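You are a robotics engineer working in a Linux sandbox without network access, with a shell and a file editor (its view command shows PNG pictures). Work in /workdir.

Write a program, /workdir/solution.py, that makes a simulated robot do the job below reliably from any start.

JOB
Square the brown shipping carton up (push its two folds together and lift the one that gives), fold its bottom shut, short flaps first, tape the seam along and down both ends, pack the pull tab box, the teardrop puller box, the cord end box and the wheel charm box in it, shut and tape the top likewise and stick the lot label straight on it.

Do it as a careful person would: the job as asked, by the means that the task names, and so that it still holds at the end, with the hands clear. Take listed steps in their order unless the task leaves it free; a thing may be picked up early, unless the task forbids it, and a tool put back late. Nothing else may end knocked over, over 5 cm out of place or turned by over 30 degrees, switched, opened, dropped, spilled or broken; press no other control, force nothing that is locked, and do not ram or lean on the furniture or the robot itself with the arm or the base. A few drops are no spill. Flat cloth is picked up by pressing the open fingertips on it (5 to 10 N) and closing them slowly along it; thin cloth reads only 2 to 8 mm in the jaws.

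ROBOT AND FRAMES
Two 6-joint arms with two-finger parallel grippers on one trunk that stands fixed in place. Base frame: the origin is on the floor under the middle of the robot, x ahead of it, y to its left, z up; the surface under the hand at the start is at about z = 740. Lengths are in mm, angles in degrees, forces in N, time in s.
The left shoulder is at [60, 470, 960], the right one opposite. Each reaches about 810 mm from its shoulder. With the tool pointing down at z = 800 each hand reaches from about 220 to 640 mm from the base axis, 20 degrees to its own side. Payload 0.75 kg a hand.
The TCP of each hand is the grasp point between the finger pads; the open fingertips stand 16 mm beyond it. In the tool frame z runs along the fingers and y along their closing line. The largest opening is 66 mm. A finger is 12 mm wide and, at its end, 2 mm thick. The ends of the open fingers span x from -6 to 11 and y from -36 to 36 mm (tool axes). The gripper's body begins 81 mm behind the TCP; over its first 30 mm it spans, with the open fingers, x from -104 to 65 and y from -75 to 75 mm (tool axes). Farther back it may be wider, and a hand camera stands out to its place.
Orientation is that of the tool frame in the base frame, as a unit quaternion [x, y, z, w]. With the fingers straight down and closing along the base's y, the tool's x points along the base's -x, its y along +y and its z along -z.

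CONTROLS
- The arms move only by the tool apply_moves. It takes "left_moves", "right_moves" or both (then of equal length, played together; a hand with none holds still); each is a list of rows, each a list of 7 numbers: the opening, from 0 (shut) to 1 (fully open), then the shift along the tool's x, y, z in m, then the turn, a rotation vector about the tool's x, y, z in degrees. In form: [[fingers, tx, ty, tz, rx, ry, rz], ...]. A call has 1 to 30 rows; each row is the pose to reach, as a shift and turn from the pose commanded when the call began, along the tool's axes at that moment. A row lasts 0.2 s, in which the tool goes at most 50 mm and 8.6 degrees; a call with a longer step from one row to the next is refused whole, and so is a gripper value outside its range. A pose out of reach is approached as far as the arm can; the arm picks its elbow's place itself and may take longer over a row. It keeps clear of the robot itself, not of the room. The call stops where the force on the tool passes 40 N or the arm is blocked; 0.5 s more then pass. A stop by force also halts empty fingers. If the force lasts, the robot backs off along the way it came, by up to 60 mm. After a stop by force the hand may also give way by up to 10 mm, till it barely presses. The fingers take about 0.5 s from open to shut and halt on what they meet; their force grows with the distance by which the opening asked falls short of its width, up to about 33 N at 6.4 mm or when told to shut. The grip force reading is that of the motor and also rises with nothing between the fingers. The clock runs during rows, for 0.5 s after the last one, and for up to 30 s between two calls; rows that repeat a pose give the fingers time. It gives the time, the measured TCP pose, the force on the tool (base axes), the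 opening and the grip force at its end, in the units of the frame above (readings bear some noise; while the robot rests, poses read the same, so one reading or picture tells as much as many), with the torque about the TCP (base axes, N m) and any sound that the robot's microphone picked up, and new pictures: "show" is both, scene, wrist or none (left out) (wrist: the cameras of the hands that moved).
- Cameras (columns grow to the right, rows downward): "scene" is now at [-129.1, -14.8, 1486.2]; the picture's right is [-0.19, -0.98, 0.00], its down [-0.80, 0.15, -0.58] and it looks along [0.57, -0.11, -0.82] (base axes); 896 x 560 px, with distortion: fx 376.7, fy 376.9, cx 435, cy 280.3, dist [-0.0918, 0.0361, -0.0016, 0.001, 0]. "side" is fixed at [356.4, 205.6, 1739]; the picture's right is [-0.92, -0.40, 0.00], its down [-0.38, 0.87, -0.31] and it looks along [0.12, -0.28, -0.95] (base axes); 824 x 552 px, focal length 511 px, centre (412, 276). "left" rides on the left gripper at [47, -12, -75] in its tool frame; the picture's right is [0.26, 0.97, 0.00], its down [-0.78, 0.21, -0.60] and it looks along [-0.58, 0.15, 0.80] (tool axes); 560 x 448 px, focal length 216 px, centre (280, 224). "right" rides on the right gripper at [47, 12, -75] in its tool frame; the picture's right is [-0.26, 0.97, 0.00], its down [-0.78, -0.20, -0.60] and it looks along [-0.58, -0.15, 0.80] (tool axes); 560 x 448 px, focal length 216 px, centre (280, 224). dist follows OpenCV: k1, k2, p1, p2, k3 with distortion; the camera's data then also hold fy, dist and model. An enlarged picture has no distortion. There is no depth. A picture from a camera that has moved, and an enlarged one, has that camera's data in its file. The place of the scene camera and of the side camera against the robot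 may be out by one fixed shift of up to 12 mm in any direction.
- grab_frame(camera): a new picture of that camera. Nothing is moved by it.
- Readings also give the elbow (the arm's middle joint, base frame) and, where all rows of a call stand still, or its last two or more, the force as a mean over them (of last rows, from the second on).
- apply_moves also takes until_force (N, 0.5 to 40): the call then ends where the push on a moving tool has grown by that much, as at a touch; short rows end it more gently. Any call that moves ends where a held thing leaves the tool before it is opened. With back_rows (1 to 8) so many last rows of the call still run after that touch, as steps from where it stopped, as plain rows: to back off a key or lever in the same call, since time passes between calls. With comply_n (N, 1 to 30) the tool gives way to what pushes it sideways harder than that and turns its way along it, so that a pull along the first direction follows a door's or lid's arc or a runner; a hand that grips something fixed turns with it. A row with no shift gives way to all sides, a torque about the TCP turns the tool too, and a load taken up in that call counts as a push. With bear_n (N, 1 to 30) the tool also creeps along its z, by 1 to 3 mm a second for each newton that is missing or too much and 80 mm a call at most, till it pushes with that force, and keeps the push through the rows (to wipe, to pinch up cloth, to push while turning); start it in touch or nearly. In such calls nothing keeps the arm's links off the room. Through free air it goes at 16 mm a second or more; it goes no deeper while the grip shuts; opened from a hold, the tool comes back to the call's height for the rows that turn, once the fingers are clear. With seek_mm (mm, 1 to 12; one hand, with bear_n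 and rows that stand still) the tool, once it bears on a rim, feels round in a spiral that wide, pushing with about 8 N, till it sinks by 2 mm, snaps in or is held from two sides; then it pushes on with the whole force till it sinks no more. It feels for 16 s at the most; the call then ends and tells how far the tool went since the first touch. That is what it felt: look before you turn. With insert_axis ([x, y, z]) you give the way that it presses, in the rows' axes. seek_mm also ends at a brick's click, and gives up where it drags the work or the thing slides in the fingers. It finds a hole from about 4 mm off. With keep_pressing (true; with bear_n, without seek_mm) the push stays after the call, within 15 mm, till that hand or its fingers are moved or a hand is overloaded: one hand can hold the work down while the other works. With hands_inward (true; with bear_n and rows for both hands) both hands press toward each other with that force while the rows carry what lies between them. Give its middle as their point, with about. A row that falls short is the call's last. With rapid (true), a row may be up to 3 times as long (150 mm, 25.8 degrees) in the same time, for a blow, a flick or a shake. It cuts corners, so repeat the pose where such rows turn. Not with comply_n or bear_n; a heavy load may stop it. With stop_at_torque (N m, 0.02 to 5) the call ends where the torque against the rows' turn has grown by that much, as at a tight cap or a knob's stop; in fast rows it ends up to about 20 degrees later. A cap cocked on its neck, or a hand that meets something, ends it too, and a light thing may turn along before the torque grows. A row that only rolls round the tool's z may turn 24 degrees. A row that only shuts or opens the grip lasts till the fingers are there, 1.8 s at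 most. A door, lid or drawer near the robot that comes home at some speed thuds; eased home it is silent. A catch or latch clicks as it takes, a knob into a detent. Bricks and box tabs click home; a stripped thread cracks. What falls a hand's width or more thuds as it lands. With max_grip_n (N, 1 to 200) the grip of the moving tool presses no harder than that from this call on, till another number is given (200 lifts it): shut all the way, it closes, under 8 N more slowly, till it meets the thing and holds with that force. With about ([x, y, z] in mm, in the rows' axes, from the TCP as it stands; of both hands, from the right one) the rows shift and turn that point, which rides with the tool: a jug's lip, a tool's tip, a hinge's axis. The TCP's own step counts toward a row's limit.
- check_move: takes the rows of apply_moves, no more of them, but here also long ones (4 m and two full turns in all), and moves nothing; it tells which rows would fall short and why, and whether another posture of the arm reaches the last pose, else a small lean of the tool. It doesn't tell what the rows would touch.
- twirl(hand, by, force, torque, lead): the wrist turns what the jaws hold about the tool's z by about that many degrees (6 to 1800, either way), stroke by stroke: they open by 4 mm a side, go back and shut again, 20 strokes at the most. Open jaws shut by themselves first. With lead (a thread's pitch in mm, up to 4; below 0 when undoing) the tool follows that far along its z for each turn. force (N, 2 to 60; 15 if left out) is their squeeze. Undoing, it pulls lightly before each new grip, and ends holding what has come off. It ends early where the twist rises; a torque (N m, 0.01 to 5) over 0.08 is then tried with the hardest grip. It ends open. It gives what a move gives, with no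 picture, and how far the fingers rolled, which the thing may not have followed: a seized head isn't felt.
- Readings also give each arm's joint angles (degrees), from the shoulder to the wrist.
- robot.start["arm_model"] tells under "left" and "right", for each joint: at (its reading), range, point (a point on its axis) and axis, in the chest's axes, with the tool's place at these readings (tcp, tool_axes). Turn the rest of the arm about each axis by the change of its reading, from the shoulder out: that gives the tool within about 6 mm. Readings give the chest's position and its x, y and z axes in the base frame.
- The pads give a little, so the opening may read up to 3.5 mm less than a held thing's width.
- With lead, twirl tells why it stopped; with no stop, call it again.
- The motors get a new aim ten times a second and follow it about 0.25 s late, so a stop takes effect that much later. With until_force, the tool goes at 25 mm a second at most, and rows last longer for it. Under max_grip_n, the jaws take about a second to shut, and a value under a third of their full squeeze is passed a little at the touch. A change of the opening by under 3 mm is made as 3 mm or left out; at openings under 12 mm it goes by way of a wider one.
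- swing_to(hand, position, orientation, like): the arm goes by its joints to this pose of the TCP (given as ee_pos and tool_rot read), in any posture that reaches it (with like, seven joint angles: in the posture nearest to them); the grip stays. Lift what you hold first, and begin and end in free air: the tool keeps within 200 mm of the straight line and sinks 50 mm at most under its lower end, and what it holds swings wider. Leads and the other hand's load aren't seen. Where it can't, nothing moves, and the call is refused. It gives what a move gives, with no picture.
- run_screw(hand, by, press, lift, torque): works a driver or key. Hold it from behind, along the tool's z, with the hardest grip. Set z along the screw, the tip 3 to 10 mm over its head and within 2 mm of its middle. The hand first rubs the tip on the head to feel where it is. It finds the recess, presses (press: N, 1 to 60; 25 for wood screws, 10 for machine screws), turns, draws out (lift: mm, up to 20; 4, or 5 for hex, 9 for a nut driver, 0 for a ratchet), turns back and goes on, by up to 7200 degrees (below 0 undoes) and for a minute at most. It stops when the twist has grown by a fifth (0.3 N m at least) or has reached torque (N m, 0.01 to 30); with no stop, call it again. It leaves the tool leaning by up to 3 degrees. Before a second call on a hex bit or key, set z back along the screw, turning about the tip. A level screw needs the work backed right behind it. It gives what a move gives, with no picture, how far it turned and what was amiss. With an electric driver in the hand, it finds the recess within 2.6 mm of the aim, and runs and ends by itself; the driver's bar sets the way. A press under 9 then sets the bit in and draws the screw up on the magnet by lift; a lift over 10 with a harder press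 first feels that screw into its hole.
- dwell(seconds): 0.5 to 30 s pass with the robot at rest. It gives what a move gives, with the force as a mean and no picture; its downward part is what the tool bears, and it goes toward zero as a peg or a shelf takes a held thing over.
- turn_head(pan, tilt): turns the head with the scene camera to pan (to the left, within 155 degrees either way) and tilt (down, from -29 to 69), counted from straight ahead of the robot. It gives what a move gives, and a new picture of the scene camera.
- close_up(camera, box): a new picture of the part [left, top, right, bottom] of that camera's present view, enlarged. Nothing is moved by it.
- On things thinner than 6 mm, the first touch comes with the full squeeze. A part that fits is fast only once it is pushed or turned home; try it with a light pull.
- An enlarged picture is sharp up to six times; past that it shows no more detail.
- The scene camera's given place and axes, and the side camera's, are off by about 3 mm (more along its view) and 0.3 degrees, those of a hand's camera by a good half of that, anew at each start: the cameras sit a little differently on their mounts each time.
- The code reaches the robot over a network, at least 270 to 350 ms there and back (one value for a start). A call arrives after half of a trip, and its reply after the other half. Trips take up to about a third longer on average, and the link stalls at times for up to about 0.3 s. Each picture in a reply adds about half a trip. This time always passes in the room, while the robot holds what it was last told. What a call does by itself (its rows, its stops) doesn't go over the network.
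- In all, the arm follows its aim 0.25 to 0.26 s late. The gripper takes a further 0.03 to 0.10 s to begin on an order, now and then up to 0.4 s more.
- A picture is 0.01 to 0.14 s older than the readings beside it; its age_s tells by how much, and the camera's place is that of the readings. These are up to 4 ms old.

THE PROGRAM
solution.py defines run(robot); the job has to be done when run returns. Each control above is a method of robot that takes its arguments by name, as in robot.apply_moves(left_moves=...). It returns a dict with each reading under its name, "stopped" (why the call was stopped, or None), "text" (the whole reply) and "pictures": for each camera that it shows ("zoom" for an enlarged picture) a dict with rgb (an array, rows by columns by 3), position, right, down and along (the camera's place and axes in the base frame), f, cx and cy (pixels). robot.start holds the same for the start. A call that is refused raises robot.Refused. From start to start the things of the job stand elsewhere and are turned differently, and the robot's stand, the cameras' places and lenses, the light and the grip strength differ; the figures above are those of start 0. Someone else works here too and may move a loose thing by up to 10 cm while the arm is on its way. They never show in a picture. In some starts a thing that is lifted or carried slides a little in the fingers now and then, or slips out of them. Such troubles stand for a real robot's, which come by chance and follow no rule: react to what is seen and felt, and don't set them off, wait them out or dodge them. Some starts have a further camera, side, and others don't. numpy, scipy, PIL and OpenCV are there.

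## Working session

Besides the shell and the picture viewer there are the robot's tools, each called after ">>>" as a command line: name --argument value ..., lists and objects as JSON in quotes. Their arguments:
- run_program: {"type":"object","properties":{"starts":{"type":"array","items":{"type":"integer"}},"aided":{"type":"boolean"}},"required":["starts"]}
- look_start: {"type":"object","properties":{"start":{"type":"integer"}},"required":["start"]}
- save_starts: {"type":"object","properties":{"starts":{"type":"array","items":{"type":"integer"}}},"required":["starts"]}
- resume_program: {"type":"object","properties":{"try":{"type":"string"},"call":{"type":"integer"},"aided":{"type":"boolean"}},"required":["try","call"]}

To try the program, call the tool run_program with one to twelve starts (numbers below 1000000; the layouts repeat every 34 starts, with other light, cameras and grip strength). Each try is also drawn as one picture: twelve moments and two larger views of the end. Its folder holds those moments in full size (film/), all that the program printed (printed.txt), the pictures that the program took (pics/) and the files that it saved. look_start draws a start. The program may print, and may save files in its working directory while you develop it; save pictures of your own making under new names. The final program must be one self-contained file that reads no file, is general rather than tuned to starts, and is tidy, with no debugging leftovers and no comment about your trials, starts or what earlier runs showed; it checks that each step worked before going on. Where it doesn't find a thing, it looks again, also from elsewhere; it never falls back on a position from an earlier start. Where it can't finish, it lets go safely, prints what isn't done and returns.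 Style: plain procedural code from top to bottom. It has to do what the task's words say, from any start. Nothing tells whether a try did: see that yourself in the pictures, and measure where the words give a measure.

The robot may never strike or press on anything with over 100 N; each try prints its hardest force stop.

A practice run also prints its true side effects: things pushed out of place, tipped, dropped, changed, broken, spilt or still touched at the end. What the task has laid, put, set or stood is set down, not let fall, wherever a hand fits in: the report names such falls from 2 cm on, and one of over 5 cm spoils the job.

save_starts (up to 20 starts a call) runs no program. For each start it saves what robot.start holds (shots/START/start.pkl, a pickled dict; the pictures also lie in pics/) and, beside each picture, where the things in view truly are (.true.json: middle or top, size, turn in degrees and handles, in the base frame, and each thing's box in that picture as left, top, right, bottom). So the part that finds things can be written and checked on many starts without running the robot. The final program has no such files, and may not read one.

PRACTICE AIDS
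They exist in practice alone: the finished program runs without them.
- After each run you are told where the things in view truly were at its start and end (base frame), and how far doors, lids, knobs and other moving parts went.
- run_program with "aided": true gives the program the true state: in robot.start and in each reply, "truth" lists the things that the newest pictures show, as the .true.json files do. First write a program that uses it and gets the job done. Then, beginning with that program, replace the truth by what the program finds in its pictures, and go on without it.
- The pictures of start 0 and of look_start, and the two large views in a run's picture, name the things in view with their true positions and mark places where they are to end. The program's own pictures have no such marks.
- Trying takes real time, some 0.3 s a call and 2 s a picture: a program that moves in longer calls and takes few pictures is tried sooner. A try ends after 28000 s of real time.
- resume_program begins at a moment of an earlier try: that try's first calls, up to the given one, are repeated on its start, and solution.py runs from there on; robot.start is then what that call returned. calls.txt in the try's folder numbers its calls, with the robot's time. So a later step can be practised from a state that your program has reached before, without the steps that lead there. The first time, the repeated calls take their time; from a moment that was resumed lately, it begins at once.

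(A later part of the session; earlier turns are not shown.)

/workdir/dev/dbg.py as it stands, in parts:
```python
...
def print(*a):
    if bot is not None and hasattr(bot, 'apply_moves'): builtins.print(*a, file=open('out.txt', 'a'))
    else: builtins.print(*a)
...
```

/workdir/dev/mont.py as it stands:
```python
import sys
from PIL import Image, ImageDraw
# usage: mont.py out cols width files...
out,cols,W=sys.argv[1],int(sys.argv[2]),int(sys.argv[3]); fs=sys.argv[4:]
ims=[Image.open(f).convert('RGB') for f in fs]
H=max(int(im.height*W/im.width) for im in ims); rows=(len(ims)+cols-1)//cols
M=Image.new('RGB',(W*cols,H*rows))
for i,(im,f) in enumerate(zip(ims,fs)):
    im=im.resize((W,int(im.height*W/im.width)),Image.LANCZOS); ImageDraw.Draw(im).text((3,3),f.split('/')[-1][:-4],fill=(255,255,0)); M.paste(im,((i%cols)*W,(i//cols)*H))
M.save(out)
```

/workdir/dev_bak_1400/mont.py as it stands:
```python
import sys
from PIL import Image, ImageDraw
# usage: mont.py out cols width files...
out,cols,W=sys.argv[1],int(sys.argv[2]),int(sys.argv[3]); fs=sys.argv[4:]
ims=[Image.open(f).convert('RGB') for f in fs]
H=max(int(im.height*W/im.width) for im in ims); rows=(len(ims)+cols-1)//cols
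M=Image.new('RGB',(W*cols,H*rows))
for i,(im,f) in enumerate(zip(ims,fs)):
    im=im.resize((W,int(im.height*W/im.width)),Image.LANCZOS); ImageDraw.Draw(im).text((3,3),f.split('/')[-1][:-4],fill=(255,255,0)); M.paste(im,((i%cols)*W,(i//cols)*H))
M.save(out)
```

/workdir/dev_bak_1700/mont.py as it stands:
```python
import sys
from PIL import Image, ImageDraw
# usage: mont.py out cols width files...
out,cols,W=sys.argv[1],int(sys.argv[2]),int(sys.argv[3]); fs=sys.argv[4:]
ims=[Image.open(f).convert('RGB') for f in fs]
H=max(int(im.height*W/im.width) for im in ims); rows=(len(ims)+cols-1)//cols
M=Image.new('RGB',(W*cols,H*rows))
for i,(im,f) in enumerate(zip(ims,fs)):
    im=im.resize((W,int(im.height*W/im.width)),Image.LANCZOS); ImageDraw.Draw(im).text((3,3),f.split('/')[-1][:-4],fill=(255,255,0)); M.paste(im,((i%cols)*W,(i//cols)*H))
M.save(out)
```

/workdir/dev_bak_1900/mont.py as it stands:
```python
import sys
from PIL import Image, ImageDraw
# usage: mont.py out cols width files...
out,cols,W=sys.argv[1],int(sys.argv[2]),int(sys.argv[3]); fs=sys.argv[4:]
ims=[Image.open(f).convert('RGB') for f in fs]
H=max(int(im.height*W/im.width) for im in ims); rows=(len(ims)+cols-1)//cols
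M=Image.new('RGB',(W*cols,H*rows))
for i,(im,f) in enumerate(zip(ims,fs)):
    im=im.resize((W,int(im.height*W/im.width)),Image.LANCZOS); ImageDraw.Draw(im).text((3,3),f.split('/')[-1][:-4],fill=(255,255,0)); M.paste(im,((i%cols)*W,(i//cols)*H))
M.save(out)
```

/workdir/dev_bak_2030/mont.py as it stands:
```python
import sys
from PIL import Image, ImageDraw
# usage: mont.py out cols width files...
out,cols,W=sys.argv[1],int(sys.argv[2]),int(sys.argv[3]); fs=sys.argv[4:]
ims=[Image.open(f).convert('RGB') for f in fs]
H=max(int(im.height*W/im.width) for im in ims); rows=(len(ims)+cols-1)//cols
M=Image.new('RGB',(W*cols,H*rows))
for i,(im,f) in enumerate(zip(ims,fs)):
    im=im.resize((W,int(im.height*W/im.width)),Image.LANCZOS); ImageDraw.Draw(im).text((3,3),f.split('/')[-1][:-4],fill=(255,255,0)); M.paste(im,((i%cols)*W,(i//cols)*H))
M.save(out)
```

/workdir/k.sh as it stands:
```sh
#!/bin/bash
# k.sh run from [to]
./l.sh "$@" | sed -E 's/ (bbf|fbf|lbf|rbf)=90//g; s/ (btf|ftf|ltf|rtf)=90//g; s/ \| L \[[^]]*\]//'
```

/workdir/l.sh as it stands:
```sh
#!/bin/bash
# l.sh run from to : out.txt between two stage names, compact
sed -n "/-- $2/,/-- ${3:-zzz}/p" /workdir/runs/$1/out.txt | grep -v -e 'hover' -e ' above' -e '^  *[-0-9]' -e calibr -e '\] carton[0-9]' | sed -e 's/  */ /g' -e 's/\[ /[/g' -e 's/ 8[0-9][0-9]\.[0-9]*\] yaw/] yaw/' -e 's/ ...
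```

```bash
cd /workdir && CUT=150 ./k.sh 102_start77 gunb | sed -n 1,46p; grep -E "put_gun_down|take_gun" runs/102_start77/log.txt | sed -n 1,16p | cut -c1-200
```

```text
[545] -- gunb
[566] gun true roller [-182.5 -34.1 -21.9] rot [0.8 -7.7 0.3] seen [-179.1 -32.2 -26.9]
[572] gun15 [-2.5 -0. -0.9 -0.5 -7.8 0.1] share 0.89
[572] gun true roller [-181.3 -32.7 -21.4] rot [0.4 -7.6 0.3] seen [-182.4 -32.7 -20.5]
[580] gun17 [-2.1 0.4 -1.7 -0.7 -7.4 -0.1] share 0.80
[580] gun true roller [-182.4 -31.8 -22.9] rot [0.8 -7.6 0.5] seen [-182.3 -31.6 -20.1]
[580] skew 0 -162.7 3.5
gun t=588 d [-0.1 -2.9] yaw -0.7 tilt 1 rbf=91 R [-0.5 -0.4 -0.4] roller [-137.6 0.5 852. ] a 93
[593] wall-46 F 4.8 w 22.2 pry 0.0
[594] wall-46 F 4.7 w 22.6 pry -2.0
[596] wall-46 F 5.0 w 22.9 pry -4.0
[597] wall-46 F 5.1 w 23.3 pry -6.0
[599] wall-46 F 5.1 w 24.1 pry -8.0
[600] wall-46 F 5.4 w 24.4 pry -10.0
near-46 t=600 d [-1.3 -3.1] yaw -0.8 rbf=91 R [0.6 2.5 3.7] roller [-125.3 3.2 860.6] a 89
 >> heard: rip
[603] wall-30 F 4.6 w 24.8 pry -10.0
near-30 t=603 d [-1.3 -3.1] yaw -0.8 rbf=91 R [5.7 -1.2 -2.4] roller [-127.4 -1.1 869.1] a 88
[606] wall-14 F 4.5 w 24.8 pry -10.0
near-14 t=606 d [-1.3 -3.1] yaw -0.8 rbf=91 R [6.2 -1.2 -2.3] roller [-126.6 4.9 884.8] a 89
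 >> heard: rip
[609] wall-2 F 4.5 w 24.8 pry -10.0
near-2 t=609 d [-1.2 -3.1] yaw -0.8 rbf=91 R [6. -1.3 -2. ] roller [-126.4 4.9 896.9] a 89
[614] gun18 [-11.2 0. -2.2 -0.1 -6.9 -0.4] share 0.76
[614] gun true roller [-190.7 -29.3 -23.3] rot [2.4 -7.1 -0.3] seen [-191.7 -30.8 -19.3]
over t=618 d [-0.6 -2.8] yaw -0.6 rbf=91 R [1.9 -0.6 0.5] roller [-97.3 -0.2 934.2] a 91
 >> heard: rip
edge t=622 d [-0.6 -2.9] yaw -0.6 rbf=91 R [0.8 0.6 -0.7] roller [-92.6 5. 920.8] a 90
 >> heard: rip, rip
half t=631 d [-0.7 -2.6] yaw -0.6 rbf=91 R [2.2 -0.7 -1.5] roller [0.9 -4.1 920.5] a 91
 >> heard: rip, rip
s60 t=634 d [-0.5 -0.3] yaw -0.6 btf=2 rbf=91 R [-4.1 -1.7 -2.6] roller [54. -3.2 920.4] a 62
 >> heard: rip
s92 t=637 d [-0.6 -0.] yaw -0.6 btf=2 rbf=91 R [-3.4 -6.4 -4.2] roller [85.8 -6.8 920. ] a 45
 >> heard: rip
s112 t=640 d [-0.6 -0.] yaw -0.6 btf=2 rbf=91 R [-3.4 -4.9 -4.8] roller [104.5 -5.2 920.6] a 43
s124 t=642 d [-0.6 0.1] yaw -0.5 btf=2 rbf=91 R [11.6 -12. -25.2] roller [135.2 -12.7 897.6] a 49
s136 t=645 d [-0.6 0.1] yaw -0.5 btf=2 rbf=91 R [12.3 -11.1 -24.1] roller [148.6 -12. 899.3] a 49
beyond t=650 d [-0.6 0.1] yaw -0.5 btf=2 rbf=91 R [0.3 0.3 -1.8] roller [135. -1.3 899.6] a 36
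 >> heard: rip
[654] wall-11 F 4.1 w 22.6 pry 0.0
[656] wall-11 F 4.4 w 23.3 pry 4.3
 >> heard: rip
[658] wall-11 F 4.5 w 24.1 pry 7.3
[659] wall-11 F 4.9 w 24.8 pry 10.0
[661] wall-11 F 5.0 w 25.2 pry 12.0
101 get_ready:2276 get_ready:2213 survey:1832 move_gun:1291 put_gun_down:1318 r [428 -556 774] e[-0.4 0.2 -0.1] r[0 -0 -0] F[1 0 1] w21.8 q[-12 31 106 -3 53 -13]
104 get_ready:2276 get_ready:2213 survey:1832 move_gun:1291 put_gun_down:1320 r [428 -556 954] e[-0.8 0.2 1.6] r[0 -0 0] F[1 1 -5] w52.5 q[-12 13 95 -2 82 -15]
549 tape_up:1413 take_gun:1298 grip_gun:1259 hover:886 r [461 -265 988] e[1.3 -0.5 5.2] r[0 -1 -0] F[2 1 -5] w23.3 q[2 17 113 86 73 -14]
554 tape_up:1413 take_gun:1298 grip_gun:1259 hover:887 r [428 -555 844] e[0 0 0.3] r[-0 0 0] F[1 0 3] w65.9 q[-12 17 112 -0 52 -16]
556 tape_up:1413 take_gun:1298 grip_gun:1261 r [429 -556 802] e[1.2 -0.1 1.4] r[0 -0 -0] F[-10 2 0] w65.9 q[-11 27 105 -3 58 -13]
557 tape_up:1413 take_gun:1298 grip_gun:1262 settle:318 r [429 -556 802] e[0.5 0.6 -0.6] r[-0 0 0] F[2 -0 4] w65.9 q[-11 28 105 -3 58 -13]
560 tape_up:1413 take_gun:1298 grip_gun:1263 r [429 -556 774] e[-1.9 0.3 -1.6] r[-0 0 0] F[2 1 5] w21.8 q[-11 31 106 -4 53 -12]
566 tape_up:1413 take_gun:1299 r [385 -490 827] e[1.3 -1.5 2 ] r[-0 0 1] F[2 1 -0] w21.8 q[29 28 130 -70 69 60]
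572 tape_up:1413 take_gun:1301 r [450 -420 1020] e[1.2 2.3 0.8] r[-1 -0 1] F[8 7 -10] w21.8 q[33 -4 140 -111 61 3]
685 tape_up:1415 put_gun_down:1311 r [431 -249 1131] e[0.2 1.7 0.1] r[-1 -0 0] F[8 9 -6] w21.8 q[43 -13 134 -141 43 -58]
692 tape_up:1415 put_gun_down:1312 r [447 -382 1047] e[1 3.4 5.3] r[-1 -1 1] F[0 1 -6] w0.0 q[37 -4 140 -119 65 -6]
730 tape_up:1413 take_gun:1298 grip_gun:1259 hover:886 r [240 -520 1040] e[-2 0.6 -1.3] r[0 0 0] F[1 -0 0] w0.0 q[-15 -33 124 0 89 -15]
735 tape_up:1413 take_gun:1298 grip_gun:1259 hover:887 r [500 -441 844] e[0.1 -1 0.6] r[-0 0 0] F[1 0 4] w65.9 q[4 26 96 -0 58 -85]
737 tape_up:1413 take_gun:1298 grip_gun:1261 r [499 -443 802] e[0.3 0.2 0.7] r[0 -0 0] F[2 -0 4] w65.9 q[8 32 97 -12 54 -74]
740 tape_up:1413 take_gun:1298 grip_gun:1263 r [499 -443 774] e[-0.8 -0.7 -0.9] r[-0 -0 -0] F[1 -0 6] w21.8 q[9 35 97 -13 50 -72]
746 tape_up:1413 take_gun:1299 r [385 -490 827] e[1.6 0.4 3 ] r[-1 0 1] F[-5 -4 1] w21.8 q[29 28 129 -70 69 60]
```

```bash
cd /workdir && CUT=170 ./k.sh 102_start77 gunb | sed -n 47,300p | grep -vE "wall-|^s[0-9]|^near|^far-[13]|heard: rip(, rip)*$|^half|^edge|^over|^beyond|skew" ; grep -E "put_gun_down" runs/102_start77/log.txt | sed -n 3,16p | cut -c1-200; ls runs/102_start77/film
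```

```text
far-52 t=669 d [-2.9 3.5] yaw 1.1 btf=2 rbf=91 R [-4. 1.2 1.9] roller [125. -3.3 850.7] a 36
 >> heard: snap
taped t=680 d [-8.8 4.] yaw 1.4 btf=2 R [-0.7 5.1 4.1] roller [165.8 -8.2 957.9] a 77
 >> heard: thud
 >> stopped in row 13 (right hand): the held thing left the tool
Trying again, as the tape gun slipped out of the hand.
shut t=723 d [-0.9 -0.4] yaw -1.1 btf=2 rbf=91 R [1.1 -1.4 -1.3] 
[723] gapes 101.8 100.0
[723] search tape gun
[746] gun true roller [-182. -33.3 -21.4] rot [0.4 -8. 0.2] seen [-179.1 -32.2 -26.9]
[752] gun22 [-1.2 0.1 -0.2 -0.5 -7.5 0.2] share 0.83
[752] gun true roller [-181. -32.3 -20.1] rot [0.5 -7.6 0.2] seen [-181.2 -32.9 -18.9]
[761] gun24 [-1.1 0.4 -0.7 -0.7 -7.2 -0. ] share 0.70
[761] gun true roller [-181.6 -30.4 -19.8] rot [0.6 -7. 0.2] seen [-181.3 -31.8 -18.5]
gun t=770 d [-1.1 -0.7] yaw -1.0 rbf=91 R [-0.6 0.3 1. ] roller [-139.2 -4.8 856.3] a 92
[796] gun25 [-6.2 0.1 -0.7 -0. -6.7 -0.4] share 0.75
[796] gun true roller [-186.3 -29.9 -21.1] rot [2.9 -6.8 -0.3] seen [-186.8 -30.8 -17. ]
far-52 t=853 d [-5. 5.] yaw 1.0 btf=3 rbf=91 R [-3.7 -0.2 0.3] roller [127. -6. 848.6] a 37
 >> heard: snap
taped t=864 d [-10.4 4.5] yaw 1.2 btf=2 R [-2.6 5.2 3.9] roller [174.6 -8. 957.9] a 80
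 >> heard: thud
 >> stopped in row 14 (right hand): the held thing left the tool
Trying again, as the tape gun slipped out of the hand.
shut t=907 d [-1.4 -0.4] yaw -1.0 btf=2 rbf=91 R [1.1 -1.3 -0.1] 
[907] gapes 102.2 100.0
[907] search tape gun
[935] gun true roller [-179.6 -33.4 -28.8] rot [-0.4 -10.3 0.3] seen [-179.1 -32.2 -26.9]
[941] gun29 [0.8 0. -0.9 -0.8 -9.7 0.2] share 0.88
[941] gun true roller [-178.5 -31.7 -28.6] rot [0.2 -10. -0. ] seen [-178.3 -32.9 -26.3]
[950] gun31 [0.6 0.2 -1.2 -0.6 -9.4 0. ] share 0.82
[950] gun true roller [-178. -31.4 -27.8] rot [0.8 -9.1 0.2] seen [-178.8 -32.2 -26. ]
gun t=955 d [-1.4 0.2] yaw -0.7 rbf=91 R [-0. 0.2 0.9] roller [-139. -3.7 854.8] a 91
[978] gun32 [-4. 0. -1.4 -0.1 -6.4 -0.6] share 0.78
[978] gun true roller [-183.7 -30.5 -14.7] rot [-2.8 -5.8 -0.4] seen [-184.7 -30.2 -16.7]
far-52 t=1035 d [-4.1 3.] yaw 0.1 btf=2 rbf=91 R [-4.2 -1.6 1.7] roller [126.1 -5.3 851.7] a 37
 >> heard: snap
taped t=1046 d [-8.1 3.9] yaw 0.8 btf=2 R [-0.2 2.8 3.2] roller [174.2 -9.6 957.8] a 80
 >> heard: thud
 >> stopped in row 17 (right hand): the held thing left the tool
TROUBLE Trouble('the tape gun slipped out of the hand') ['run:2234', 'attempt:2270', 'attempt:1695', 'tape_up:1415', 'put_gun_down:1312', 'go:302', 'move:298', 'send:526'
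Stopped, as the tape gun slipped out of the hand. Not done: tape its bottom, pack the boxes, shut its top, tape its top, stick the label on.
685 tape_up:1415 put_gun_down:1311 r [431 -249 1131] e[0.2 1.7 0.1] r[-1 -0 0] F[8 9 -6] w21.8 q[43 -13 134 -141 43 -58]
692 tape_up:1415 put_gun_down:1312 r [447 -382 1047] e[1 3.4 5.3] r[-1 -1 1] F[0 1 -6] w0.0 q[37 -4 140 -119 65 -6]
870 tape_up:1415 put_gun_down:1311 r [446 -251 1131] e[-0.2 1.2 -0.7] r[-1 -1 0] F[8 9 -6] w22.6 q[38 -12 133 -151 40 -50]
876 tape_up:1415 put_gun_down:1312 r [450 -384 1048] e[1.8 3.7 6.7] r[-0 -1 1] F[-0 1 -6] w0.0 q[36 -5 140 -121 65 -6]
1051 tape_up:1415 put_gun_down:1311 r [462 -253 1131] e[1.3 0.8 -3.2] r[-0 -0 0] F[9 8 -8] w22.6 q[33 -10 132 -162 38 -40]
1058 tape_up:1415 put_gun_down:1312 r [453 -417 1027] e[2.2 2.7 7.3] r[-0 -1 1] F[0 2 -7] w0.0 q[32 -4 139 -113 61 4]
00_0s.png
01_798s.png
02_828s.png
03_936s.png
04_964s.png
05_982s.png
06_995s.png
07_1004s.png
08_1009s.png
09_1032s.png
10_1036s.png
11_1063s.png
```

```bash
cd /workdir && for d in runs/10[02]_*; do echo -n "${d:5} "; grep -A4 "^taped" $d/out.txt | grep -E "^\[[0-9]+\] gun[0-9]" | sed -E 's/^\[[0-9]+\] gun[0-9]+ //; s/share.*//; s/  +/ /g' | tr '\n' ' '; grep "^taped" $d/out.txt | sed -E 's/.*roller//; s/  +/ /g' | tr '\n' ' '; grep -m1 "take_gun.*grip_gun:12.*w2[0-9]" $d/log.txt | sed -E 's/.* w([0-9.]+) .*/w\1/' | tr '\n' ' '; echo; done; python3 dev/mont.py v/a.png 2 800 runs/102_start77/film/10_1036s.png runs/102_start77/film/11_1063s.png
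```

```text
100_start64 w23.5 
100_start65 [-10.8 0.6 -1.3 -0.5 -4.5 0.5]  [-10.5 0.5 -2.2 -0.8 -4.1 0.4]   [165.8 1.7 953.2] a 78  [167.3 2.3 878.3] a 78 w23.4 
100_start66 
100_start67 [-11.4 -0.2 -2.3 -0.2 -5. 0.4]  [-13.9 -0.1 -1.4 0. 2.1 0.4]   [168.4 -5.3 956.4] a 79  [160.9 0.2 880.1] a 78 w23.4 
100_start68 [-7.6 -0.4 -0.5 -0.1 -6.5 0.8]  [-9.9 -0.5 -1.4 -0.1 -7.7 0.7]   [179.7 -3.7 951.3] a 80  [175.8 -4.1 877.3] a 81 w23.5 
100_start69 [-13. -0.4 -1.6 0.1 -5.4 0.3]   [187.8 -0.8 956. ] a 84 w22.5 
100_start70 [-14.6 -0.5 -2.3 0.1 -3.9 0.3]  [-14.4 -0.4 -1.3 0.2 -4.3 0.4]   [187.5 -6.2 956.1] a 84  [182.9 -3.1 879.8] a 84 w22.6 
100_start71 [-8. -0.4 -0.7 -0.1 -6.4 0.7]  [-10. -0.5 -1.9 -0.1 -7.6 0.6]   [171.8 -6. 952.9] a 80  [171.6 -2.6 880. ] a 80 w23.6 
100_start72 [-16.8 -0. -1.2 0.5 -2.9 0.1]  [-15.6 -0.1 -0.7 0.4 -5.6 0.2]   [165.2 -1.9 951. ] a 77  [152.8 -6.2 878.2] a 75 w23.5 
100_start73 [-14.9 0.7 -3. -0.7 -3.7 0.2]  [-12.7 0.7 -2.1 -0.7 -4.1 0.3]   [179.1 5. 953.3] a 83  [180.1 3.2 883.2] a 83 w22.8 
100_start74 [-0.4 0.5 4.2 -0.2 -2.2 1.1]  [-10.1 -0.3 -3.4 -0.7 -3.2 0.7]   [169. 3. 951.9] a 80  [173.7 -3. 882.2] a 81 w23.4 
100_start75 [-7.8 0.1 -2.3 -0.7 -3.9 0.5]  [-10.2 0.2 -1.9 -0.4 -7.8 0.6]   [166.8 16.6 960. ] a 79  [167.7 7.4 883.7] a 79 w23.4 
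102_start76 [-16.1 -0. -1. 0.4 -2. 0.3]  [-3.7 0.8 4.1 0.6 -4.9 0.5]   [199.9 -4.5 949. ] a 85  [189.7 -7.5 871.8] a 85 w22.6 
102_start77  [165.8 -8.2 957.9] a 77  [174.6 -8. 957.9] a 80  [174.2 -9.6 957.8] a 80 w23.3 
102_start78 [-13.4 0.7 -3.6 -0.9 -7.7 0.4]   [167.9 -3.4 960.9] a 80 w21.7 
102_start79 [-9.6 -0.5 -1.2 0.1 -7.1 0.6]  [-16.2 -0.2 -2.5 0.3 -5.1 -0.2]   [171.5 5.4 956.2] a 78  [163. -1.5 881.9] a 77 w23.4 
102_start80 [-10.3 -0.5 -1. 0.1 -6.1 0.6]  [-11.8 -0.6 -1. 0.2 -2.6 0.7]   [165.1 -17. 953.4] a 76  [156.1 -5.6 878.6] a 76 w23.2 
102_start81 [-6.7 -1. -1.8 0.1 -5.2 0.5]  [-10. -1.1 -2.2 0.2 -2.8 0.6]   [185.5 -5.8 954.5] a 83  [177. -1.2 882.3] a 82 w23.5 
102_start82 [-13.6 -0.3 -2.9 -0.1 -2.7 0.3]  [-16.5 -0.2 -2.6 0.1 -6.1 0.3]   [163.5 2.1 953.7] a 77  [155.6 9.4 875.9] a 77 w23.4 
102_start83 [-12. 0.1 -1.4 -0.2 -5.3 0.5]   [195.6 -19.5 954.8] a 84 w21.7 
102_start84 [-6.9 0. -2.9 -0.8 -7.1 0.6]  [-8.8 0.3 -1.5 -0.6 -6.6 0.6]   [181.3 -11. 948.9] a 80  [184.9 -3.4 877.4] a 81 w23.5 
102_start85 [-8.1 -0.1 -1.4 -0.4 -8.6 0.8]  [-8.8 0. -1. -0.3 -7.3 0.8]   [178.4 -3.6 955. ] a 80  [184.5 3.3 880.5] a 81 w23.5 
102_start86 [-13.7 0.2 -2.6 -0.5 -1.4 0.4]  [-15.4 0.2 -3.1 -0.3 -0.4 0.3]   [192.6 7.2 953.3] a 84  [184.3 1. 879.2] a 84 w23.6 
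102_start87 [-14.8 0.4 -0.1 0.1 -3. 0.5]  [-18.5 0.4 -0.4 0.3 -3. 0.4]   [173.4 3.2 951.5] a 79  [182.6 7.1 879.5] a 83 w22.6 
```

View /workdir/v/a.png

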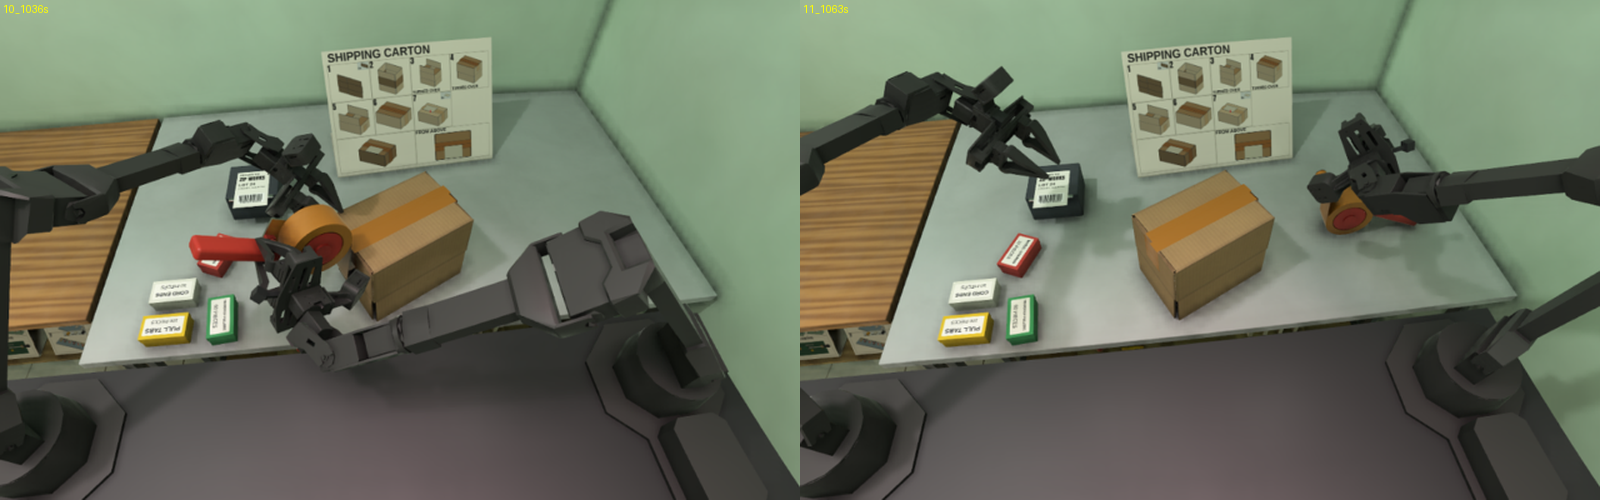

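```bash
cd /workdir && sed -n 402,409p runs/102_start77/calls.txt | cut -c1-260; echo; grep -n "tape_seam\|put_gun_down" runs/102_start83/log.txt | awk -F'[: ]' '$2>1320' | tail -n +14 | head -34 | sed -E 's/tape_up:[0-9]+ //' | cut -c1-250; grep -n "stopped" runs/102_start83/out.txt | head -8 | cut -c1-330
```

```text
402 677.1 s apply_moves
403 679.9 s apply_moves
404 680.2 s grab_frame
405 680.8 s grab_frame
406 685.2 s apply_moves
407 689.2 s apply_moves
408 690.3 s swing_to
409 691.5 s swing_to

390:1370 let_go:1666 put_gun_down:1311 l [429 37 878] e[0.8 0.2 1.9] r[0 -0 0] F[6 -4 -6] w23.2 q[33 43 70 54 70 -116] | r [325 117 957] e[-1.8 3 2.2] r[-0 -1 1] F[-3 -12 1] w21.7 q[81 48 76 -113 64 -80]
391:1370 let_go:1666 put_gun_down:1311 l [429 37 878] e[0.8 0.2 1.9] r[0 -0 0] F[6 -4 -6] w23.2 q[33 43 70 54 70 -116] | r [325 117 957] e[-1.8 3 2.2] r[-0 -1 1] F[-3 -12 1] w21.7 q[81 48 76 -113 64 -80]
392:1370 let_go:1666 put_gun_down:1311 r [325 117 957] e[-1.8 3 2.2] r[-0 -1 1] F[-3 -12 1] w21.7 q[81 48 76 -113 64 -80]
19:   >> stopped in row 4 (left hand): the held thing left the tool; the commanded pose is now the measured one
20:   >> stopped (left hand): the held thing left the tool; the commanded pose is now the measured one
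65:   >> stopped in row 3 (right hand): the held thing left the tool; the commanded pose is now the measured one
272:   >> stopped in row 5 (right hand): the force on the tool passed its limit at 40 N (the readings are from after the stop); the commanded pose is now the measured one
273:   >> stopped in row 2 (right hand): the force on the tool passed its limit at 40 N (the readings are from after the stop); the commanded pose is now the measured one
274:   >> stopped in row 2 (right hand): the force on the tool passed its limit at 40 N (the readings are from after the stop); the commanded pose is now the measured one
275:   >> stopped in row 2 (right hand): the force on the tool passed its limit at 40 N (the readings are from after the stop); the commanded pose is now the measured one
276:Trying again, as stopped in row 2 (right hand): the force on the tool passed its limit at 40 N (the readings are from after the stop); the commanded pose is now the measured one.
```

```bash
cd /workdir && grep -n "" runs/102_start83/log.txt | sed -n 358,376p | sed -E 's/tape_up:[0-9]+ //; s/l \[[^|]*\| r/l.. r/' | cut -c1-200; awk '$2>1305 && $2<1345' runs/102_start83/calls.txt | grep -v grab | tr '\n' ';'; echo; CUT=150 ./k.sh 102_start83 gunt | grep -E "^s[0-9]|beyond|half"; cat dev/fric.py | head -40
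```

```text
358:1252 tape_seam:1369 r [438 -171 860] e[-0.3 -0.2 -3 ] r[-0 -0 1] F[0 1 -16] w21.7 q[43 5 135 -155 59 -15]
359:1255 tape_seam:1371 r [436 -164 848] e[-0.1 -0.8 -1.1] r[-0 0 -0] F[-5 -4 4] w21.7 q[45 7 135 -153 61 -16]
360:1259 tape_seam:1374 r [402 -79 848] e[-0.6 -0.6 -1 ] r[0 1 -0] F[-3 -8 6] w21.7 q[60 13 124 -136 63 -28]
361:1264 tape_seam:1377 l [419 19 840] e[6.8 8.1 -0.4] r[4 -4 -2] F[0 1 28] w22.9 q[33 48 71 59 67 -113]
362:1268 tape_seam:1382 r [380 -23 848] e[-1.4 -4.2 -1.9] r[-0 1 -1] F[-3 -10 5] w21.8 q[75 28 99 -120 63 -72]
363:1270 tape_seam:1382 r [368 7 848] e[-4.4 -5.4 -4.9] r[-0 2 -1] F[-2 -14 4] w21.9 q[80 40 82 -113 62 -95]
364:1273 tape_seam:1382 r [360 26 848] e[-4.5 -4.9 -5.3] r[-0 2 -1] F[-2 -15 4] w21.9 q[82 44 75 -110 62 -101]
365:1275 tape_seam:1382 r [356 37 848] e[-16.1 5 -24.6] r[3 5 -0] F[-3 -17 0] w21.7 q[83 47 71 -108 62 -99]
366:1277 tape_seam:1382 r [352 48 848] e[-14.3 4.9 -23.6] r[3 5 -0] F[-2 -19 -1] w21.7 q[83 49 67 -107 61 -101]
367:1280 tape_seam:1385 r [352 48 826] e[3 4.5 4.4] r[1 -1 1] F[-2 -18 0] w21.7 q[84 56 60 -111 62 -112]
368:1282 tape_seam:1386 settle:318 r [352 48 826] e[0.5 -0.2 1.7] r[-0 -0 0] F[-3 -21 0] w21.7 q[84 56 59 -109 62 -114]
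369:1298 tape_seam:1388 l.. r [356 40 807] e[3.7 4.7 5.7] r[0 -1 1] F[-3 -16 1] w21.7 q[83 56 63 -113 62 -108]
370:1298 tape_seam:1388 l.. r [356 40 807] e[3.7 4.7 5.7] r[0 -1 1] F[-3 -16 1] w21.7 q[83 56 63 -113 62 -108]
371:1298 tape_seam:1388 l.. r [356 40 807] e[3.7 4.7 5.7] r[0 -1 1] F[-3 -16 1] w21.7 q[83 56 63 -113 62 -108]
372:1298 tape_seam:1388 l.. r [356 40 807] e[3.7 4.7 5.7] r[0 -1 1] F[-3 -16 1] w21.7 q[83 56 63 -113 62 -108]
373:1312 let_go:1666 put_gun_down:1311 l.. r [306 141 910] e[-1.8 3.8 4.4] r[1 -1 1] F[-4 -16 2] w21.7 q[83 56 71 -116 64 -93]
374:1312 let_go:1666 put_gun_down:1311 l.. r [306 141 910] e[-1.8 3.8 4.4] r[1 -1 1] F[-4 -16 2] w21.7 q[83 56 71 -116 64 -93]
375:1312 let_go:1666 put_gun_down:1311 l.. r [306 141 910] e[-1.8 3.8 4.4] r[1 -1 1] F[-4 -16 2] w21.7 q[83 56 71 -116 64 -93]
376:1312 let_go:1666 put_gun_down:1311 r [306 141 910] e[-1.8 3.8 4.4] r[1 -1 1] F[-4 -16 2] w21.7 q[83 56 71 -116 64 -93]
803 1305.4 s swing_to;804 1306.8 s apply_moves;805 1307.8 s swing_to;806 1308.9 s swing_to;807 1310.3 s apply_moves;808 1311.4 s swing_to;809 1312.5 s swing_to;810 1313.9 s apply_moves;811 1314.9 s swing_to;812 1316.0 s swing_to;813 1317.4 s apply_moves;814 1318.5 s swing_to;815 1319.5 s swing_to;816 1321.0 s apply_moves;817 1322.0 s swing_to;818 1323.1 s swing_to;819 1324.5 s apply_moves;820 1325.6 s swing_to;821 1326.7 s swing_to;822 1328.1 s apply_moves;823 1329.2 s swing_to;824 1330.3 s swing_to;825 1331.7 s apply_moves;826 1332.7 s swing_to;827 1333.8 s swing_to;828 1335.2 s apply_moves;829 1336.3 s swing_to;830 1337.3 s swing_to;831 1338.8 s apply_moves;832 1339.8 s swing_to;833 1340.9 s swing_to;834 1342.4 s apply_moves;835 1343.4 s swing_to;836 1344.5 s swing_to;
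half t=1264 d [-2.4 2.1] yaw 0.2 R [0.8 -0.9 -1.4] roller [4.1 -3.7 846.9] a 90
s60 t=1268 d [-2.4 2.1] yaw 0.2 R [-3.4 -2.8 -1.9] roller [58.7 -2.8 846.5] a 62
s92 t=1270 d [-2.4 2.1] yaw 0.2 R [-3.4 -6.1 -4.9] roller [86.5 -4. 845.8] a 45
s112 t=1273 d [-2.4 2.1] yaw 0.2 R [-2.9 -6. -5.3] roller [104.7 -6.8 846.7] a 42
s124 t=1275 d [-2.4 2.1] yaw 0.2 R [10.6 -13.2 -24.6] roller [136.4 -14.5 823.3] a
s136 t=1277 d [-2.4 2.1] yaw 0.2 R [9.8 -11.5 -23.6] roller [147.7 -9.6 824. ] a 4
beyond t=1282 d [-2.4 2.1] yaw 0.2 R [-0.4 0.4 1.7] roller [137.8 0.7 825.9] a 36
import sys,pickle; sys.path.insert(0,'/workdir/dev')
from rect import *
from scipy.optimize import least_squares
np.set_printoptions(precision=2)
for run in sys.argv[1:]:
    S['model']=json.load(open(run+'/model.json'))
    L=[json.loads(l) for l in open(run+'/log.jsonl')]
    for h in('left','right'):
        D=[];qp=None;s=np.zeros(6); prev=None
        for l in L:
            r=l['r']; q=A(r[h+'_joint angles'])[[0,1,3,4,5,6]]
            p,R=A(l['cmd'][h][0]),A(l['cmd'][h][1]); mp=A(r[h+'_ee_pos']); mR=Rot.from_quat(r[h+'_tool_rot']).as_matrix()
            p0,R0,pts,axs=fk(h,q); J=np.vstack([np.cross(axs,p0-pts).T,axs.T])
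            # gravity: forearm mass + hand mass
            m1=(pts[2]+pts[4])/2; m2=p0-120*R0[:,2]
            G=np.cross(axs,m2-pts)[:,2]*1.2/100; G[:3]+=np.cross(axs,m1-pts)[:3,2]*1.0/100; G[1]+=np.cross(axs[1],pts[2]-pts[1])[2]*.8/100
            if prev is not None:
                v=np.degrees(np.linalg.solve(J,np.r_[p-prev[0],np.radians(rvec(R@prev[1].T))]))
                ok=(np.abs(q-qp)>.35)&(np.sign(v)==np.sign(q-qp))&(np.abs(v)>1.)
                D.append((p,R,mp,mR,np.linalg.inv(J),G,np.sign(v),ok,v,l['r']['time']))
            prev=(p,R); qp=q
        c=A(L[0]['cmd'][h][0])
        def res(x,full=0):
            Q=rv(x[3:6]); o=[]
            for p,R,mp,mR,Ji,G,s,ok,v,t in D:
                e=np.degrees(Ji@np.r_[c+Q@(p-c)+x[:3]-mp,np.radians(rvec(Q@R@mR.T))])
                o.append((e-x[6:12]*G-s*(x[12:18]+x[18:24]*np.abs(G)))*ok)
            o=A(o)
            return o if full else np.r_[o.ravel(),x*.01]
        f=least_squares(res,np.zeros(24),loss='soft_l1',f_scale=.1); x=f.x; o=res(x,1); OK=A([d[7] for d in D])
        print(run,h,'off',x[:6]); print('  sag',x[6:12],'\n  d0',x[12:18],'\n  d1',x[18:24],'\n  rms',np.sqrt((o**2).sum(0)/OK.sum(0)),'med',A([np.median(np.abs(o[OK[:,j]>0,j])) for j in range(6)]),'\n  G',np.abs([d[5] for d in D]).mean(0))
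```

```bash
cd /workdir && cat > /tmp/b.py <<'E'
import glob,re,numpy as np
for d in sorted(glob.glob('/workdir/runs/10[02]_*')):
    L=[l for l in open(d+'/log.txt') if 'tape_seam' in l or 'put_gun' in l]
    rows=[]
    for l in L:
        m=re.search(r'r \[([^\]]*)\] e\[[^\]]*\] r\[[^\]]*\] F\[([^\]]*)\] w\S+ q\[([^\]]*)\]',l)
        if m: rows.append([float(l.split()[0])]+[float(x) for g in m.groups() for x in g.split()])
    if not rows: continue
    a=np.array(rows); F=np.linalg.norm(a[:,4:7],axis=1); i=a[:,9].argmin(); j=F.argmax()
    lf=[np.linalg.norm([float(x) for x in m.group(1).split()]) for l in L for m in [re.search(r' l \[[^\]]*\] e\[[^\]]*\] r\[[^\]]*\] F\[([^\]]*)\]',l)] if m]
    st=len([l for l in open(d+'/out.txt') if 'limit at 4' in l and '>>' in l])
    site=[l for l in open(d+'/out.txt') if 'site' in l][0].split()[-2]
    print(d[-7:],'front',site,'minelbow',a[i,9],a[i,1:4],'maxF',F[j].round(),a[j,4:7],'el',a[j,9],'left',np.round(max(lf or [0])),'stops',st)
E
python3 /tmp/b.py; cat dev/win.py
```

```text
start64 front 240 minelbow 51.0 [342.  43. 899.] maxF 31.0 [  2.  29. -10.] el 58.0 left 35.0 stops 0
start65 front 246 minelbow 57.0 [325.  37. 899.] maxF 30.0 [ -1.  26. -14.] el 64.0 left 38.0 stops 0
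start67 front 288 minelbow 51.0 [334.  37. 826.] maxF 31.0 [  2.  29. -12.] el 56.0 left 30.0 stops 0
start68 front 282 minelbow 61.0 [334.  40. 826.] maxF 28.0 [  0.  26. -10.] el 68.0 left 37.0 stops 0
start69 front 285 minelbow 65.0 [319.  32. 899.] maxF 27.0 [  0.  24. -12.] el 79.0 left 32.0 stops 3
start70 front 237 minelbow 57.0 [327.  34. 899.] maxF 28.0 [ -1.  26. -11.] el 73.0 left 36.0 stops 1
start71 front 282 minelbow 64.0 [324.  36. 899.] maxF 28.0 [  0.  24. -15.] el 78.0 left 32.0 stops 0
start72 front 240 minelbow 52.0 [327.  37. 899.] maxF 29.0 [  0.  27. -10.] el 57.0 left 33.0 stops 2
start73 front 222 minelbow 60.0 [337.  37. 826.] maxF 29.0 [ -1.  24. -16.] el 74.0 left 35.0 stops 0
start74 front 222 minelbow 56.0 [334.  40. 899.] maxF 28.0 [ -1.  24. -14.] el 74.0 left 34.0 stops 0
start75 front 240 minelbow 55.0 [332.  34. 899.] maxF 29.0 [  1.  27. -10.] el 65.0 left 35.0 stops 0
start76 front 237 minelbow 55.0 [329.  34. 899.] maxF 29.0 [  2.  27. -10.] el 56.0 left 34.0 stops 0
start77 front 240 minelbow 58.0 [324.  40. 899.] maxF 29.0 [ -0.  27. -10.] el 63.0 left 34.0 stops 0
start78 front 285 minelbow 63.0 [329.  33. 899.] maxF 26.0 [ -1.  24. -11.] el 78.0 left 36.0 stops 0
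start79 front 282 minelbow 65.0 [332.  35. 826.] maxF 27.0 [ -1.  23. -14.] el 82.0 left 35.0 stops 5
start80 front 288 minelbow 62.0 [335.  33. 826.] maxF 30.0 [  1.  26. -14.] el 66.0 left 37.0 stops 0
start81 front 288 minelbow 61.0 [334.  34. 826.] maxF 30.0 [ -0.  27. -13.] el 65.0 left 33.0 stops 0
start82 front 282 minelbow 55.0 [327.  33. 899.] maxF 28.0 [  1.  23. -16.] el 68.0 left 33.0 stops 0
start83 front 339 minelbow 59.0 [352.  48. 826.] maxF 26.0 [ -1.  24. -11.] el 80.0 left 35.0 stops 24
start84 front 282 minelbow 63.0 [335.  39. 826.] maxF 26.0 [  0.  23. -13.] el 67.0 left 33.0 stops 0
start85 front 240 minelbow 63.0 [333.  40. 826.] maxF 29.0 [ -1.  26. -12.] el 71.0 left 32.0 stops 0
start86 front 234 minelbow 57.0 [328.  33. 899.] maxF 29.0 [ -2.  27. -11.] el 72.0 left 35.0 stops 0
start87 front 237 minelbow 60.0 [326.  38. 899.] maxF 30.0 [ -0.  27. -13.] el 74.0 left 32.0 stops 0
import sys,pickle,numpy as np
sys.argv=sys.argv[:1]+['none']
src=open('/workdir/dev/dry.py').read().split("st=pickle.load(open('/workdir/shots/29")[0]
exec(src)
st=pickle.load(open('/workdir/shots/29/start.pkl','rb'))
class D2(Dry):
    def apply_moves(s,**k):
        for h in HANDS:
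            if h+'_moves' not in k: continue
            p0,R0=s.cmd[h]; q=s.q[h]
            for r in k[h+'_moves']:
                s.cmd[h]=p0+R0@vec(r[1:4])*1000,R0@rot(r[4:]); s.g[h]=r[0]; q,m=inverse(h,*s.cmd[h],q)
                if s.on: s.Q[h].append(np.r_[arm[h]['q'],q])
            s.q[h]=q
        return s.reply()
def test(pose,top):
    d=D2(st); d.on=False; d.Q={h:[] for h in HANDS}
    for h in HANDS: restart(h)
    carton.clear(); stand_at(vec(pose)); carton.update(top=top,bent={}); gun['slip']=np.zeros(6)
    rest(*HANDS); arm['right'].update(contact=MIDDLE,holds='tape gun'); seen['tape gun']=vec(450,-535,0)
    go('right',via('right',*gun_raised(seen['tape gun'],1,60)[:2])); go('right',gun_aloft()); G['hold_shut']()
    d.on=True; G['tape_seam']()
    L,R=vec(d.Q['left']),vec(d.Q['right'])
    return L[:,8].min(),R[:,8].min(),np.abs(R[:,9]).max(),np.abs(R[:,11]).max(),R[:,10].max()
if __name__=='__main__':
  for top in (909,836):
    print('top',top)
    for yaw in (5,13,21,29):
        for y in (-130,-100,-70):
            print(yaw,y,' | '.join(f"{x}: "+' '.join(f'{v:.0f}' for v in test((x,y,yaw),top)) for x in (350,378,405)))
```

```bash
cd /workdir && for d in runs/102_*; do grep "tape_seam:1388 l" $d/log.txt | sed -E "s/^([0-9]+) .*\| r/${d: -2} \1/" | uniq | cut -c1-120; done; grep -n "" runs/102_start83/out.txt | sed -n 276,284p | cut -c1-200; awk '$2>1278 && $2<1300' runs/102_start83/calls.txt | tr '\n' ';'
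```

```text
76 696 [333 25 899] e[1.7 -2.3 0.2] r[-1 -1 -0] F[1 26 -9] w22.3 q[86 48 60 -101 66 -124]
76 1263 [340 25 826] e[-1.6 -2.2 -2.4] r[-1 -0 -0] F[2 25 -12] w22.6 q[86 55 61 -101 68 -117]
77 653 [327 31 899] e[-0.2 1.4 -1.9] r[-1 -0 0] F[1 24 -9] w21.8 q[86 47 62 -105 63 -121]
77 837 [329 23 899] e[0.8 0.5 -2.2] r[-0 -0 0] F[1 20 -10] w21.8 q[86 42 72 -109 62 -114]
77 1019 [331 15 899] e[-1.9 -0.3 0.3] r[-0 -0 -0] F[-1 20 -10] w21.8 q[86 39 78 -111 61 -111]
78 782 [332 23 899] e[-0.1 0.2 0.6] r[0 -0 -0] F[1 22 -9] w21.7 q[86 43 68 -108 62 -116]
78 974 [334 23 899] e[-0.3 0.1 -3.8] r[-0 -0 -0] F[1 22 -9] w21.7 q[85 44 69 -110 61 -115]
79 697 [327 21 899] e[0.2 1.2 0.2] r[0 -0 0] F[1 22 -10] w21.8 q[86 42 73 -111 62 -113]
79 1277 [335 25 826] e[-0.1 -1.3 -2.6] r[-1 -0 -0] F[2 22 -14] w21.8 q[85 52 69 -111 66 -109]
80 651 [318 16 899] e[-2.3 2.1 -0.4] r[1 0 -0] F[0 22 -10] w21.7 q[88 40 77 -109 65 -112]
80 1196 [338 23 826] e[0.4 -0.1 -1.5] r[-0 -1 0] F[1 26 -14] w21.7 q[86 53 66 -107 68 -111]
81 651 [324 20 899] e[-1.5 4.1 -1.7] r[0 0 1] F[1 24 -9] w21.6 q[87 42 72 -109 63 -114]
81 1189 [338 25 826] e[-1.7 1.4 -1.1] r[0 -0 0] F[1 26 -14] w21.6 q[86 54 64 -107 67 -112]
82 696 [331 23 899] e[-0.7 2.6 -3 ] r[0 -0 0] F[1 25 -10] w21.6 q[86 47 59 -100 64 -125]
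82 1263 [334 27 826] e[-3.3 3.2 -4.3] r[0 -0 1] F[2 23 -13] w21.6 q[85 52 68 -113 64 -107]
83 704 [347 29 899] e[-3 2.7 -3.4] r[-0 0 1] F[0 23 -10] w21.7 q[85 42 72 -110 59 -113]
83 1298 [356 40 807] e[3.7 4.7 5.7] r[0 -1 1] F[-3 -16 1] w21.7 q[83 56 63 -113 62 -108]
84 633 [324 26 899] e[1 -0.8 -2.2] r[-1 -0 0] F[3 21 -10] w21.8 q[85 44 71 -110 62 -114]
84 1198 [338 29 826] e[0.5 -0.1 -1.6] r[-0 0 -0] F[3 22 -13] w21.8 q[84 53 67 -112 64 -108]
85 758 [322 25 899] e[-1.1 1.4 -0.8] r[0 -0 0] F[1 24 -10] w21.8 q[86 44 70 -110 63 -114]
85 1324 [337 31 826] e[-0.4 -0.6 1.2] r[-0 0 -0] F[3 23 -12] w21.8 q[84 53 67 -112 65 -108]
86 661 [332 24 899] e[0.8 -1.4 -1.9] r[-1 -0 -0] F[1 26 -9] w21.8 q[86 47 61 -102 65 -123]
86 1221 [332 21 826] e[-1.5 0.1 -0.8] r[-1 -0 -0] F[2 25 -13] w21.8 q[86 53 63 -104 67 -115]
87 703 [330 29 899] e[-0.2 -1.8 -1.4] r[-0 -0 -0] F[2 26 -10] w21.8 q[87 46 64 -104 64 -120]
87 1288 [333 28 826] e[0.4 1.2 1.1] r[-0 -0 0] F[3 25 -13] w21.8 q[86 53 64 -108 65 -112]
276:Trying again, as stopped in row 2 (right hand): the force on the tool passed its limit at 40 N (the readings are from after the stop); the commanded pose is now the measured one.
277:   >> stopped in row 3 (right hand): the force on the tool passed its limit at 40 N (the readings are from after the stop); the commanded pose is now the measured one
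278:   >> stopped in row 3 (right hand): the force on the tool passed its limit at 40 N (the readings are from after the stop); the commanded pose is now the measured one
279:   >> stopped in row 3 (right hand): the force on the tool passed its limit at 40 N (the readings are from after the stop); the commanded pose is now the measured one
280:   >> stopped in row 3 (right hand): the force on the tool passed its limit at 40 N (the readings are from after the stop); the commanded pose is now the measured one
281:Setting down was held up, as stopped in row 3 (right hand): the force on the tool passed its limit at 40 N (the readings are from after the stop); the commanded pose is now the measured one.
282:   >> stopped in row 3 (right hand): the force on the tool passed its limit at 40 N (the readings are from after the stop); the commanded pose is now the measured one
283:   >> heard: snap, rip
284:   >> stopped in row 3 (right hand): the force on the tool passed its limit at 40 N (the readings are from after the stop); the commanded pose is now the measured one
782 1280.4 s apply_moves;783 1281.7 s apply_moves;784 1282.0 s grab_frame;785 1282.5 s grab_frame;786 1284.7 s apply_moves;787 1285.8 s swing_to;788 1287.0 s swing_to;789 1288.7 s apply_moves;790 1289.8 s swing_to;791 1290.8 s swing_to;792 1292.5 s apply_moves;793 1293.5 s swing_to;794 1294.6 s swing_to;795 1296.2 s apply_moves;796 1297.2 s swing_to;797 1298.3 s swing_to;798 1299.8 s apply_moves;
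```

```bash
cd /workdir && for d in runs/099_* runs/10[02]_*; do echo -n "${d: -2}:"; grep -h " skew " $d/out.txt | awk '{printf "%s/%.0f ", $3, $4-$5}'; echo -n "| "; done; echo; CUT=150 ./k.sh 102_start78 gunb flip | grep -B16 -A3 "Trying" | cut -c1-130
```

```text
50:| 51:| 53:| 55:| 56:| 57:| 58:| 59:| 60:| 61:| 62:| 63:| 64:0/-151 0/-154 0/-155 | 65:0/-157 0/-165 | 66:| 67:0/-166 0/-164 | 68:0/-159 0/-160 | 69:0/-167 | 70:0/-158 0/-162 | 71:0/-159 0/-163 | 72:0/-153 0/-161 | 73:0/-166 0/-168 | 74:0/-156 0/-169 | 75:0/-161 0/-163 0/-170 | 76:0/-158 0/-161 | 77:0/-166 -3/-168 -5/-173 | 78:-2/-169 -2/-169 | 79:0/-168 0/-166 | 80:-2/-170 0/-167 | 81:-2/-170 -1/-170 | 82:0/-166 0/-170 | 83:-3/-170 0/-168 | 84:0/-164 0/-163 | 85:0/-165 0/-166 | 86:0/-168 -2/-169 | 87:0/-164 0/-166 | 
s112 t=768 d [-1.2 3.5] yaw -0.7 R [14.4 -13.3 -22.6] roller [127. -10.5 903.6] a 49
s124 t=771 d [-0.8 3.7] yaw -0.7 R [12.9 -11.3 -26.1] roller [136.5 -8.7 902.6] a 49
s136 t=773 d [-0.6 3.7] yaw -0.7 R [12.8 -11. -24.9] roller [148.1 -10.3 903.9] a 48
beyond t=779 d [-0.6 3.7] yaw -0.7 R [1.7 0.4 0.7] roller [138. 1.7 906.8] a 37
 >> heard: rip
[784] wall-11 F 4.8 w 21.9 pry 0.0
[785] wall-11 F 4.9 w 22.3 pry 2.0
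[787] wall-11 F 5.2 w 22.6 pry 4.0
[788] wall-11 F 5.0 w 23.1 pry 6.0
[790] wall-11 F 5.2 w 23.4 pry 8.0
 >> heard: rip
[792] wall-11 F -0.5 w 23.5 pry 10.0
 >> heard: snap
[793] wall-11 F -0.2 w 23.5 pry 15.0
[795] wall-11 F -0.1 w 23.5 pry 20.0
[797] wall-11 F -0.1 w 23.5 pry 25.0
Trying again, as an end wall was not felt.
[808] gun23 [-7.5 0.6 -2.2 -1. -7.1 0.5] share 0.74
[808] gun true roller [-185. -39.4 -14.8] rot [-0.2 -6.7 1.1] seen [-187.5 -33.4 -19.2]
shut t=859 d [-0.9 3.8] yaw -0.1 R [0.8 -0.8 -3.1] 
```

```bash
cd /workdir && for d in runs/10[02]_*; do echo -n "${d: -2}:"; grep -hE "^beyond|^far-11|^far-30|wall-11" $d/out.txt | awk '/^beyond/{n=0} /wall-11/{n++; p=$NF; f=$4; next} {s=$0; sub(/.*roller \[/,"",s); sub(/\].*/,"",s); split(s,a," "); z=a[3]; z=z>870?z-909:z-836; if($1=="beyond") printf " | %.0f",z; else if($1=="far-11") printf ">%.0f(p%.0f F%s)",z,p,f; else printf ">%.0f",z}'; echo; done
```

```text
64: | -30>-25(p16 F5.4)>33 | -27>-26(p18 F5.4)>-38 | -28>-24(p16 F5.3)>-38
65: | -12>-29(p15 F5.3)>32 | -13>-28(p14 F5.3)>-37
66:
67: | -11>-24(p16 F5.3)>-34 | -11>-21(p15 F5.3)>-34
68: | -15>-29(p13 F5.2)>31 | -12>-29(p12 F5.3)>-41
69: | -10>-30(p17 F5.2)>29
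70: | -10>-28(p19 F5.2)>-37 | -13>-33(p17 F5.0)>-43
71: | -12>-29(p13 F5.4)>33 | -11>-31(p13 F5.3)>-43
72: | -15>-32(p17 F4.9)>30 | -14>-32(p18 F5.0)>-44
73: | -9>-30(p15 F4.7)>28 | -9>-30(p15 F4.4)>-45
74: | -24>-29(p6 F5.2)>26 | -10>-23(p10 F5.2)>-35
75: | -27>-23(p9 F5.3)>-39 | -20>-27(p12 F5.3)>-37 | -8>-30(p14 F5.5)>-40
76: | -22>-31(p20 F4.9)>29 | -30>-42(p15 F4.3)>-57
77: | -9>-27(p14 F5.4)>-38 | -7>-25(p14 F5.3)>-37 | -9>-22(p13 F5.2)>-35
78: | -2 | -5>-21(p14 F5.3)>-33
79: | -10>-25(p15 F5.5)>-36 | -10>-30(p15 F5.2)>-38
80: | -15>-28(p17 F5.5)>34 | -16>-28(p16 F5.3)>-42
81: | -6>-27(p11 F5.3)>33 | -7>-25(p13 F5.4)>-38
82: | -2>-20(p15 F5.7)>-38 | -12>-40(p15 F5.4)>-48
83: | -12>-19(p22 F5.2)>-28 | -10
84: | -14>-30(p13 F5.3)>34 | -12>-31(p12 F5.2)>-40
85: | -11>-27(p11 F5.4)>30 | -9>-25(p14 F5.5)>-36
86: | -15>-28(p16 F5.1)>32 | -10>-29(p18 F5.5)>-39
87: | -10>-31(p17 F5.0)>32 | -9>-30(p17 F5.1)>-43
```

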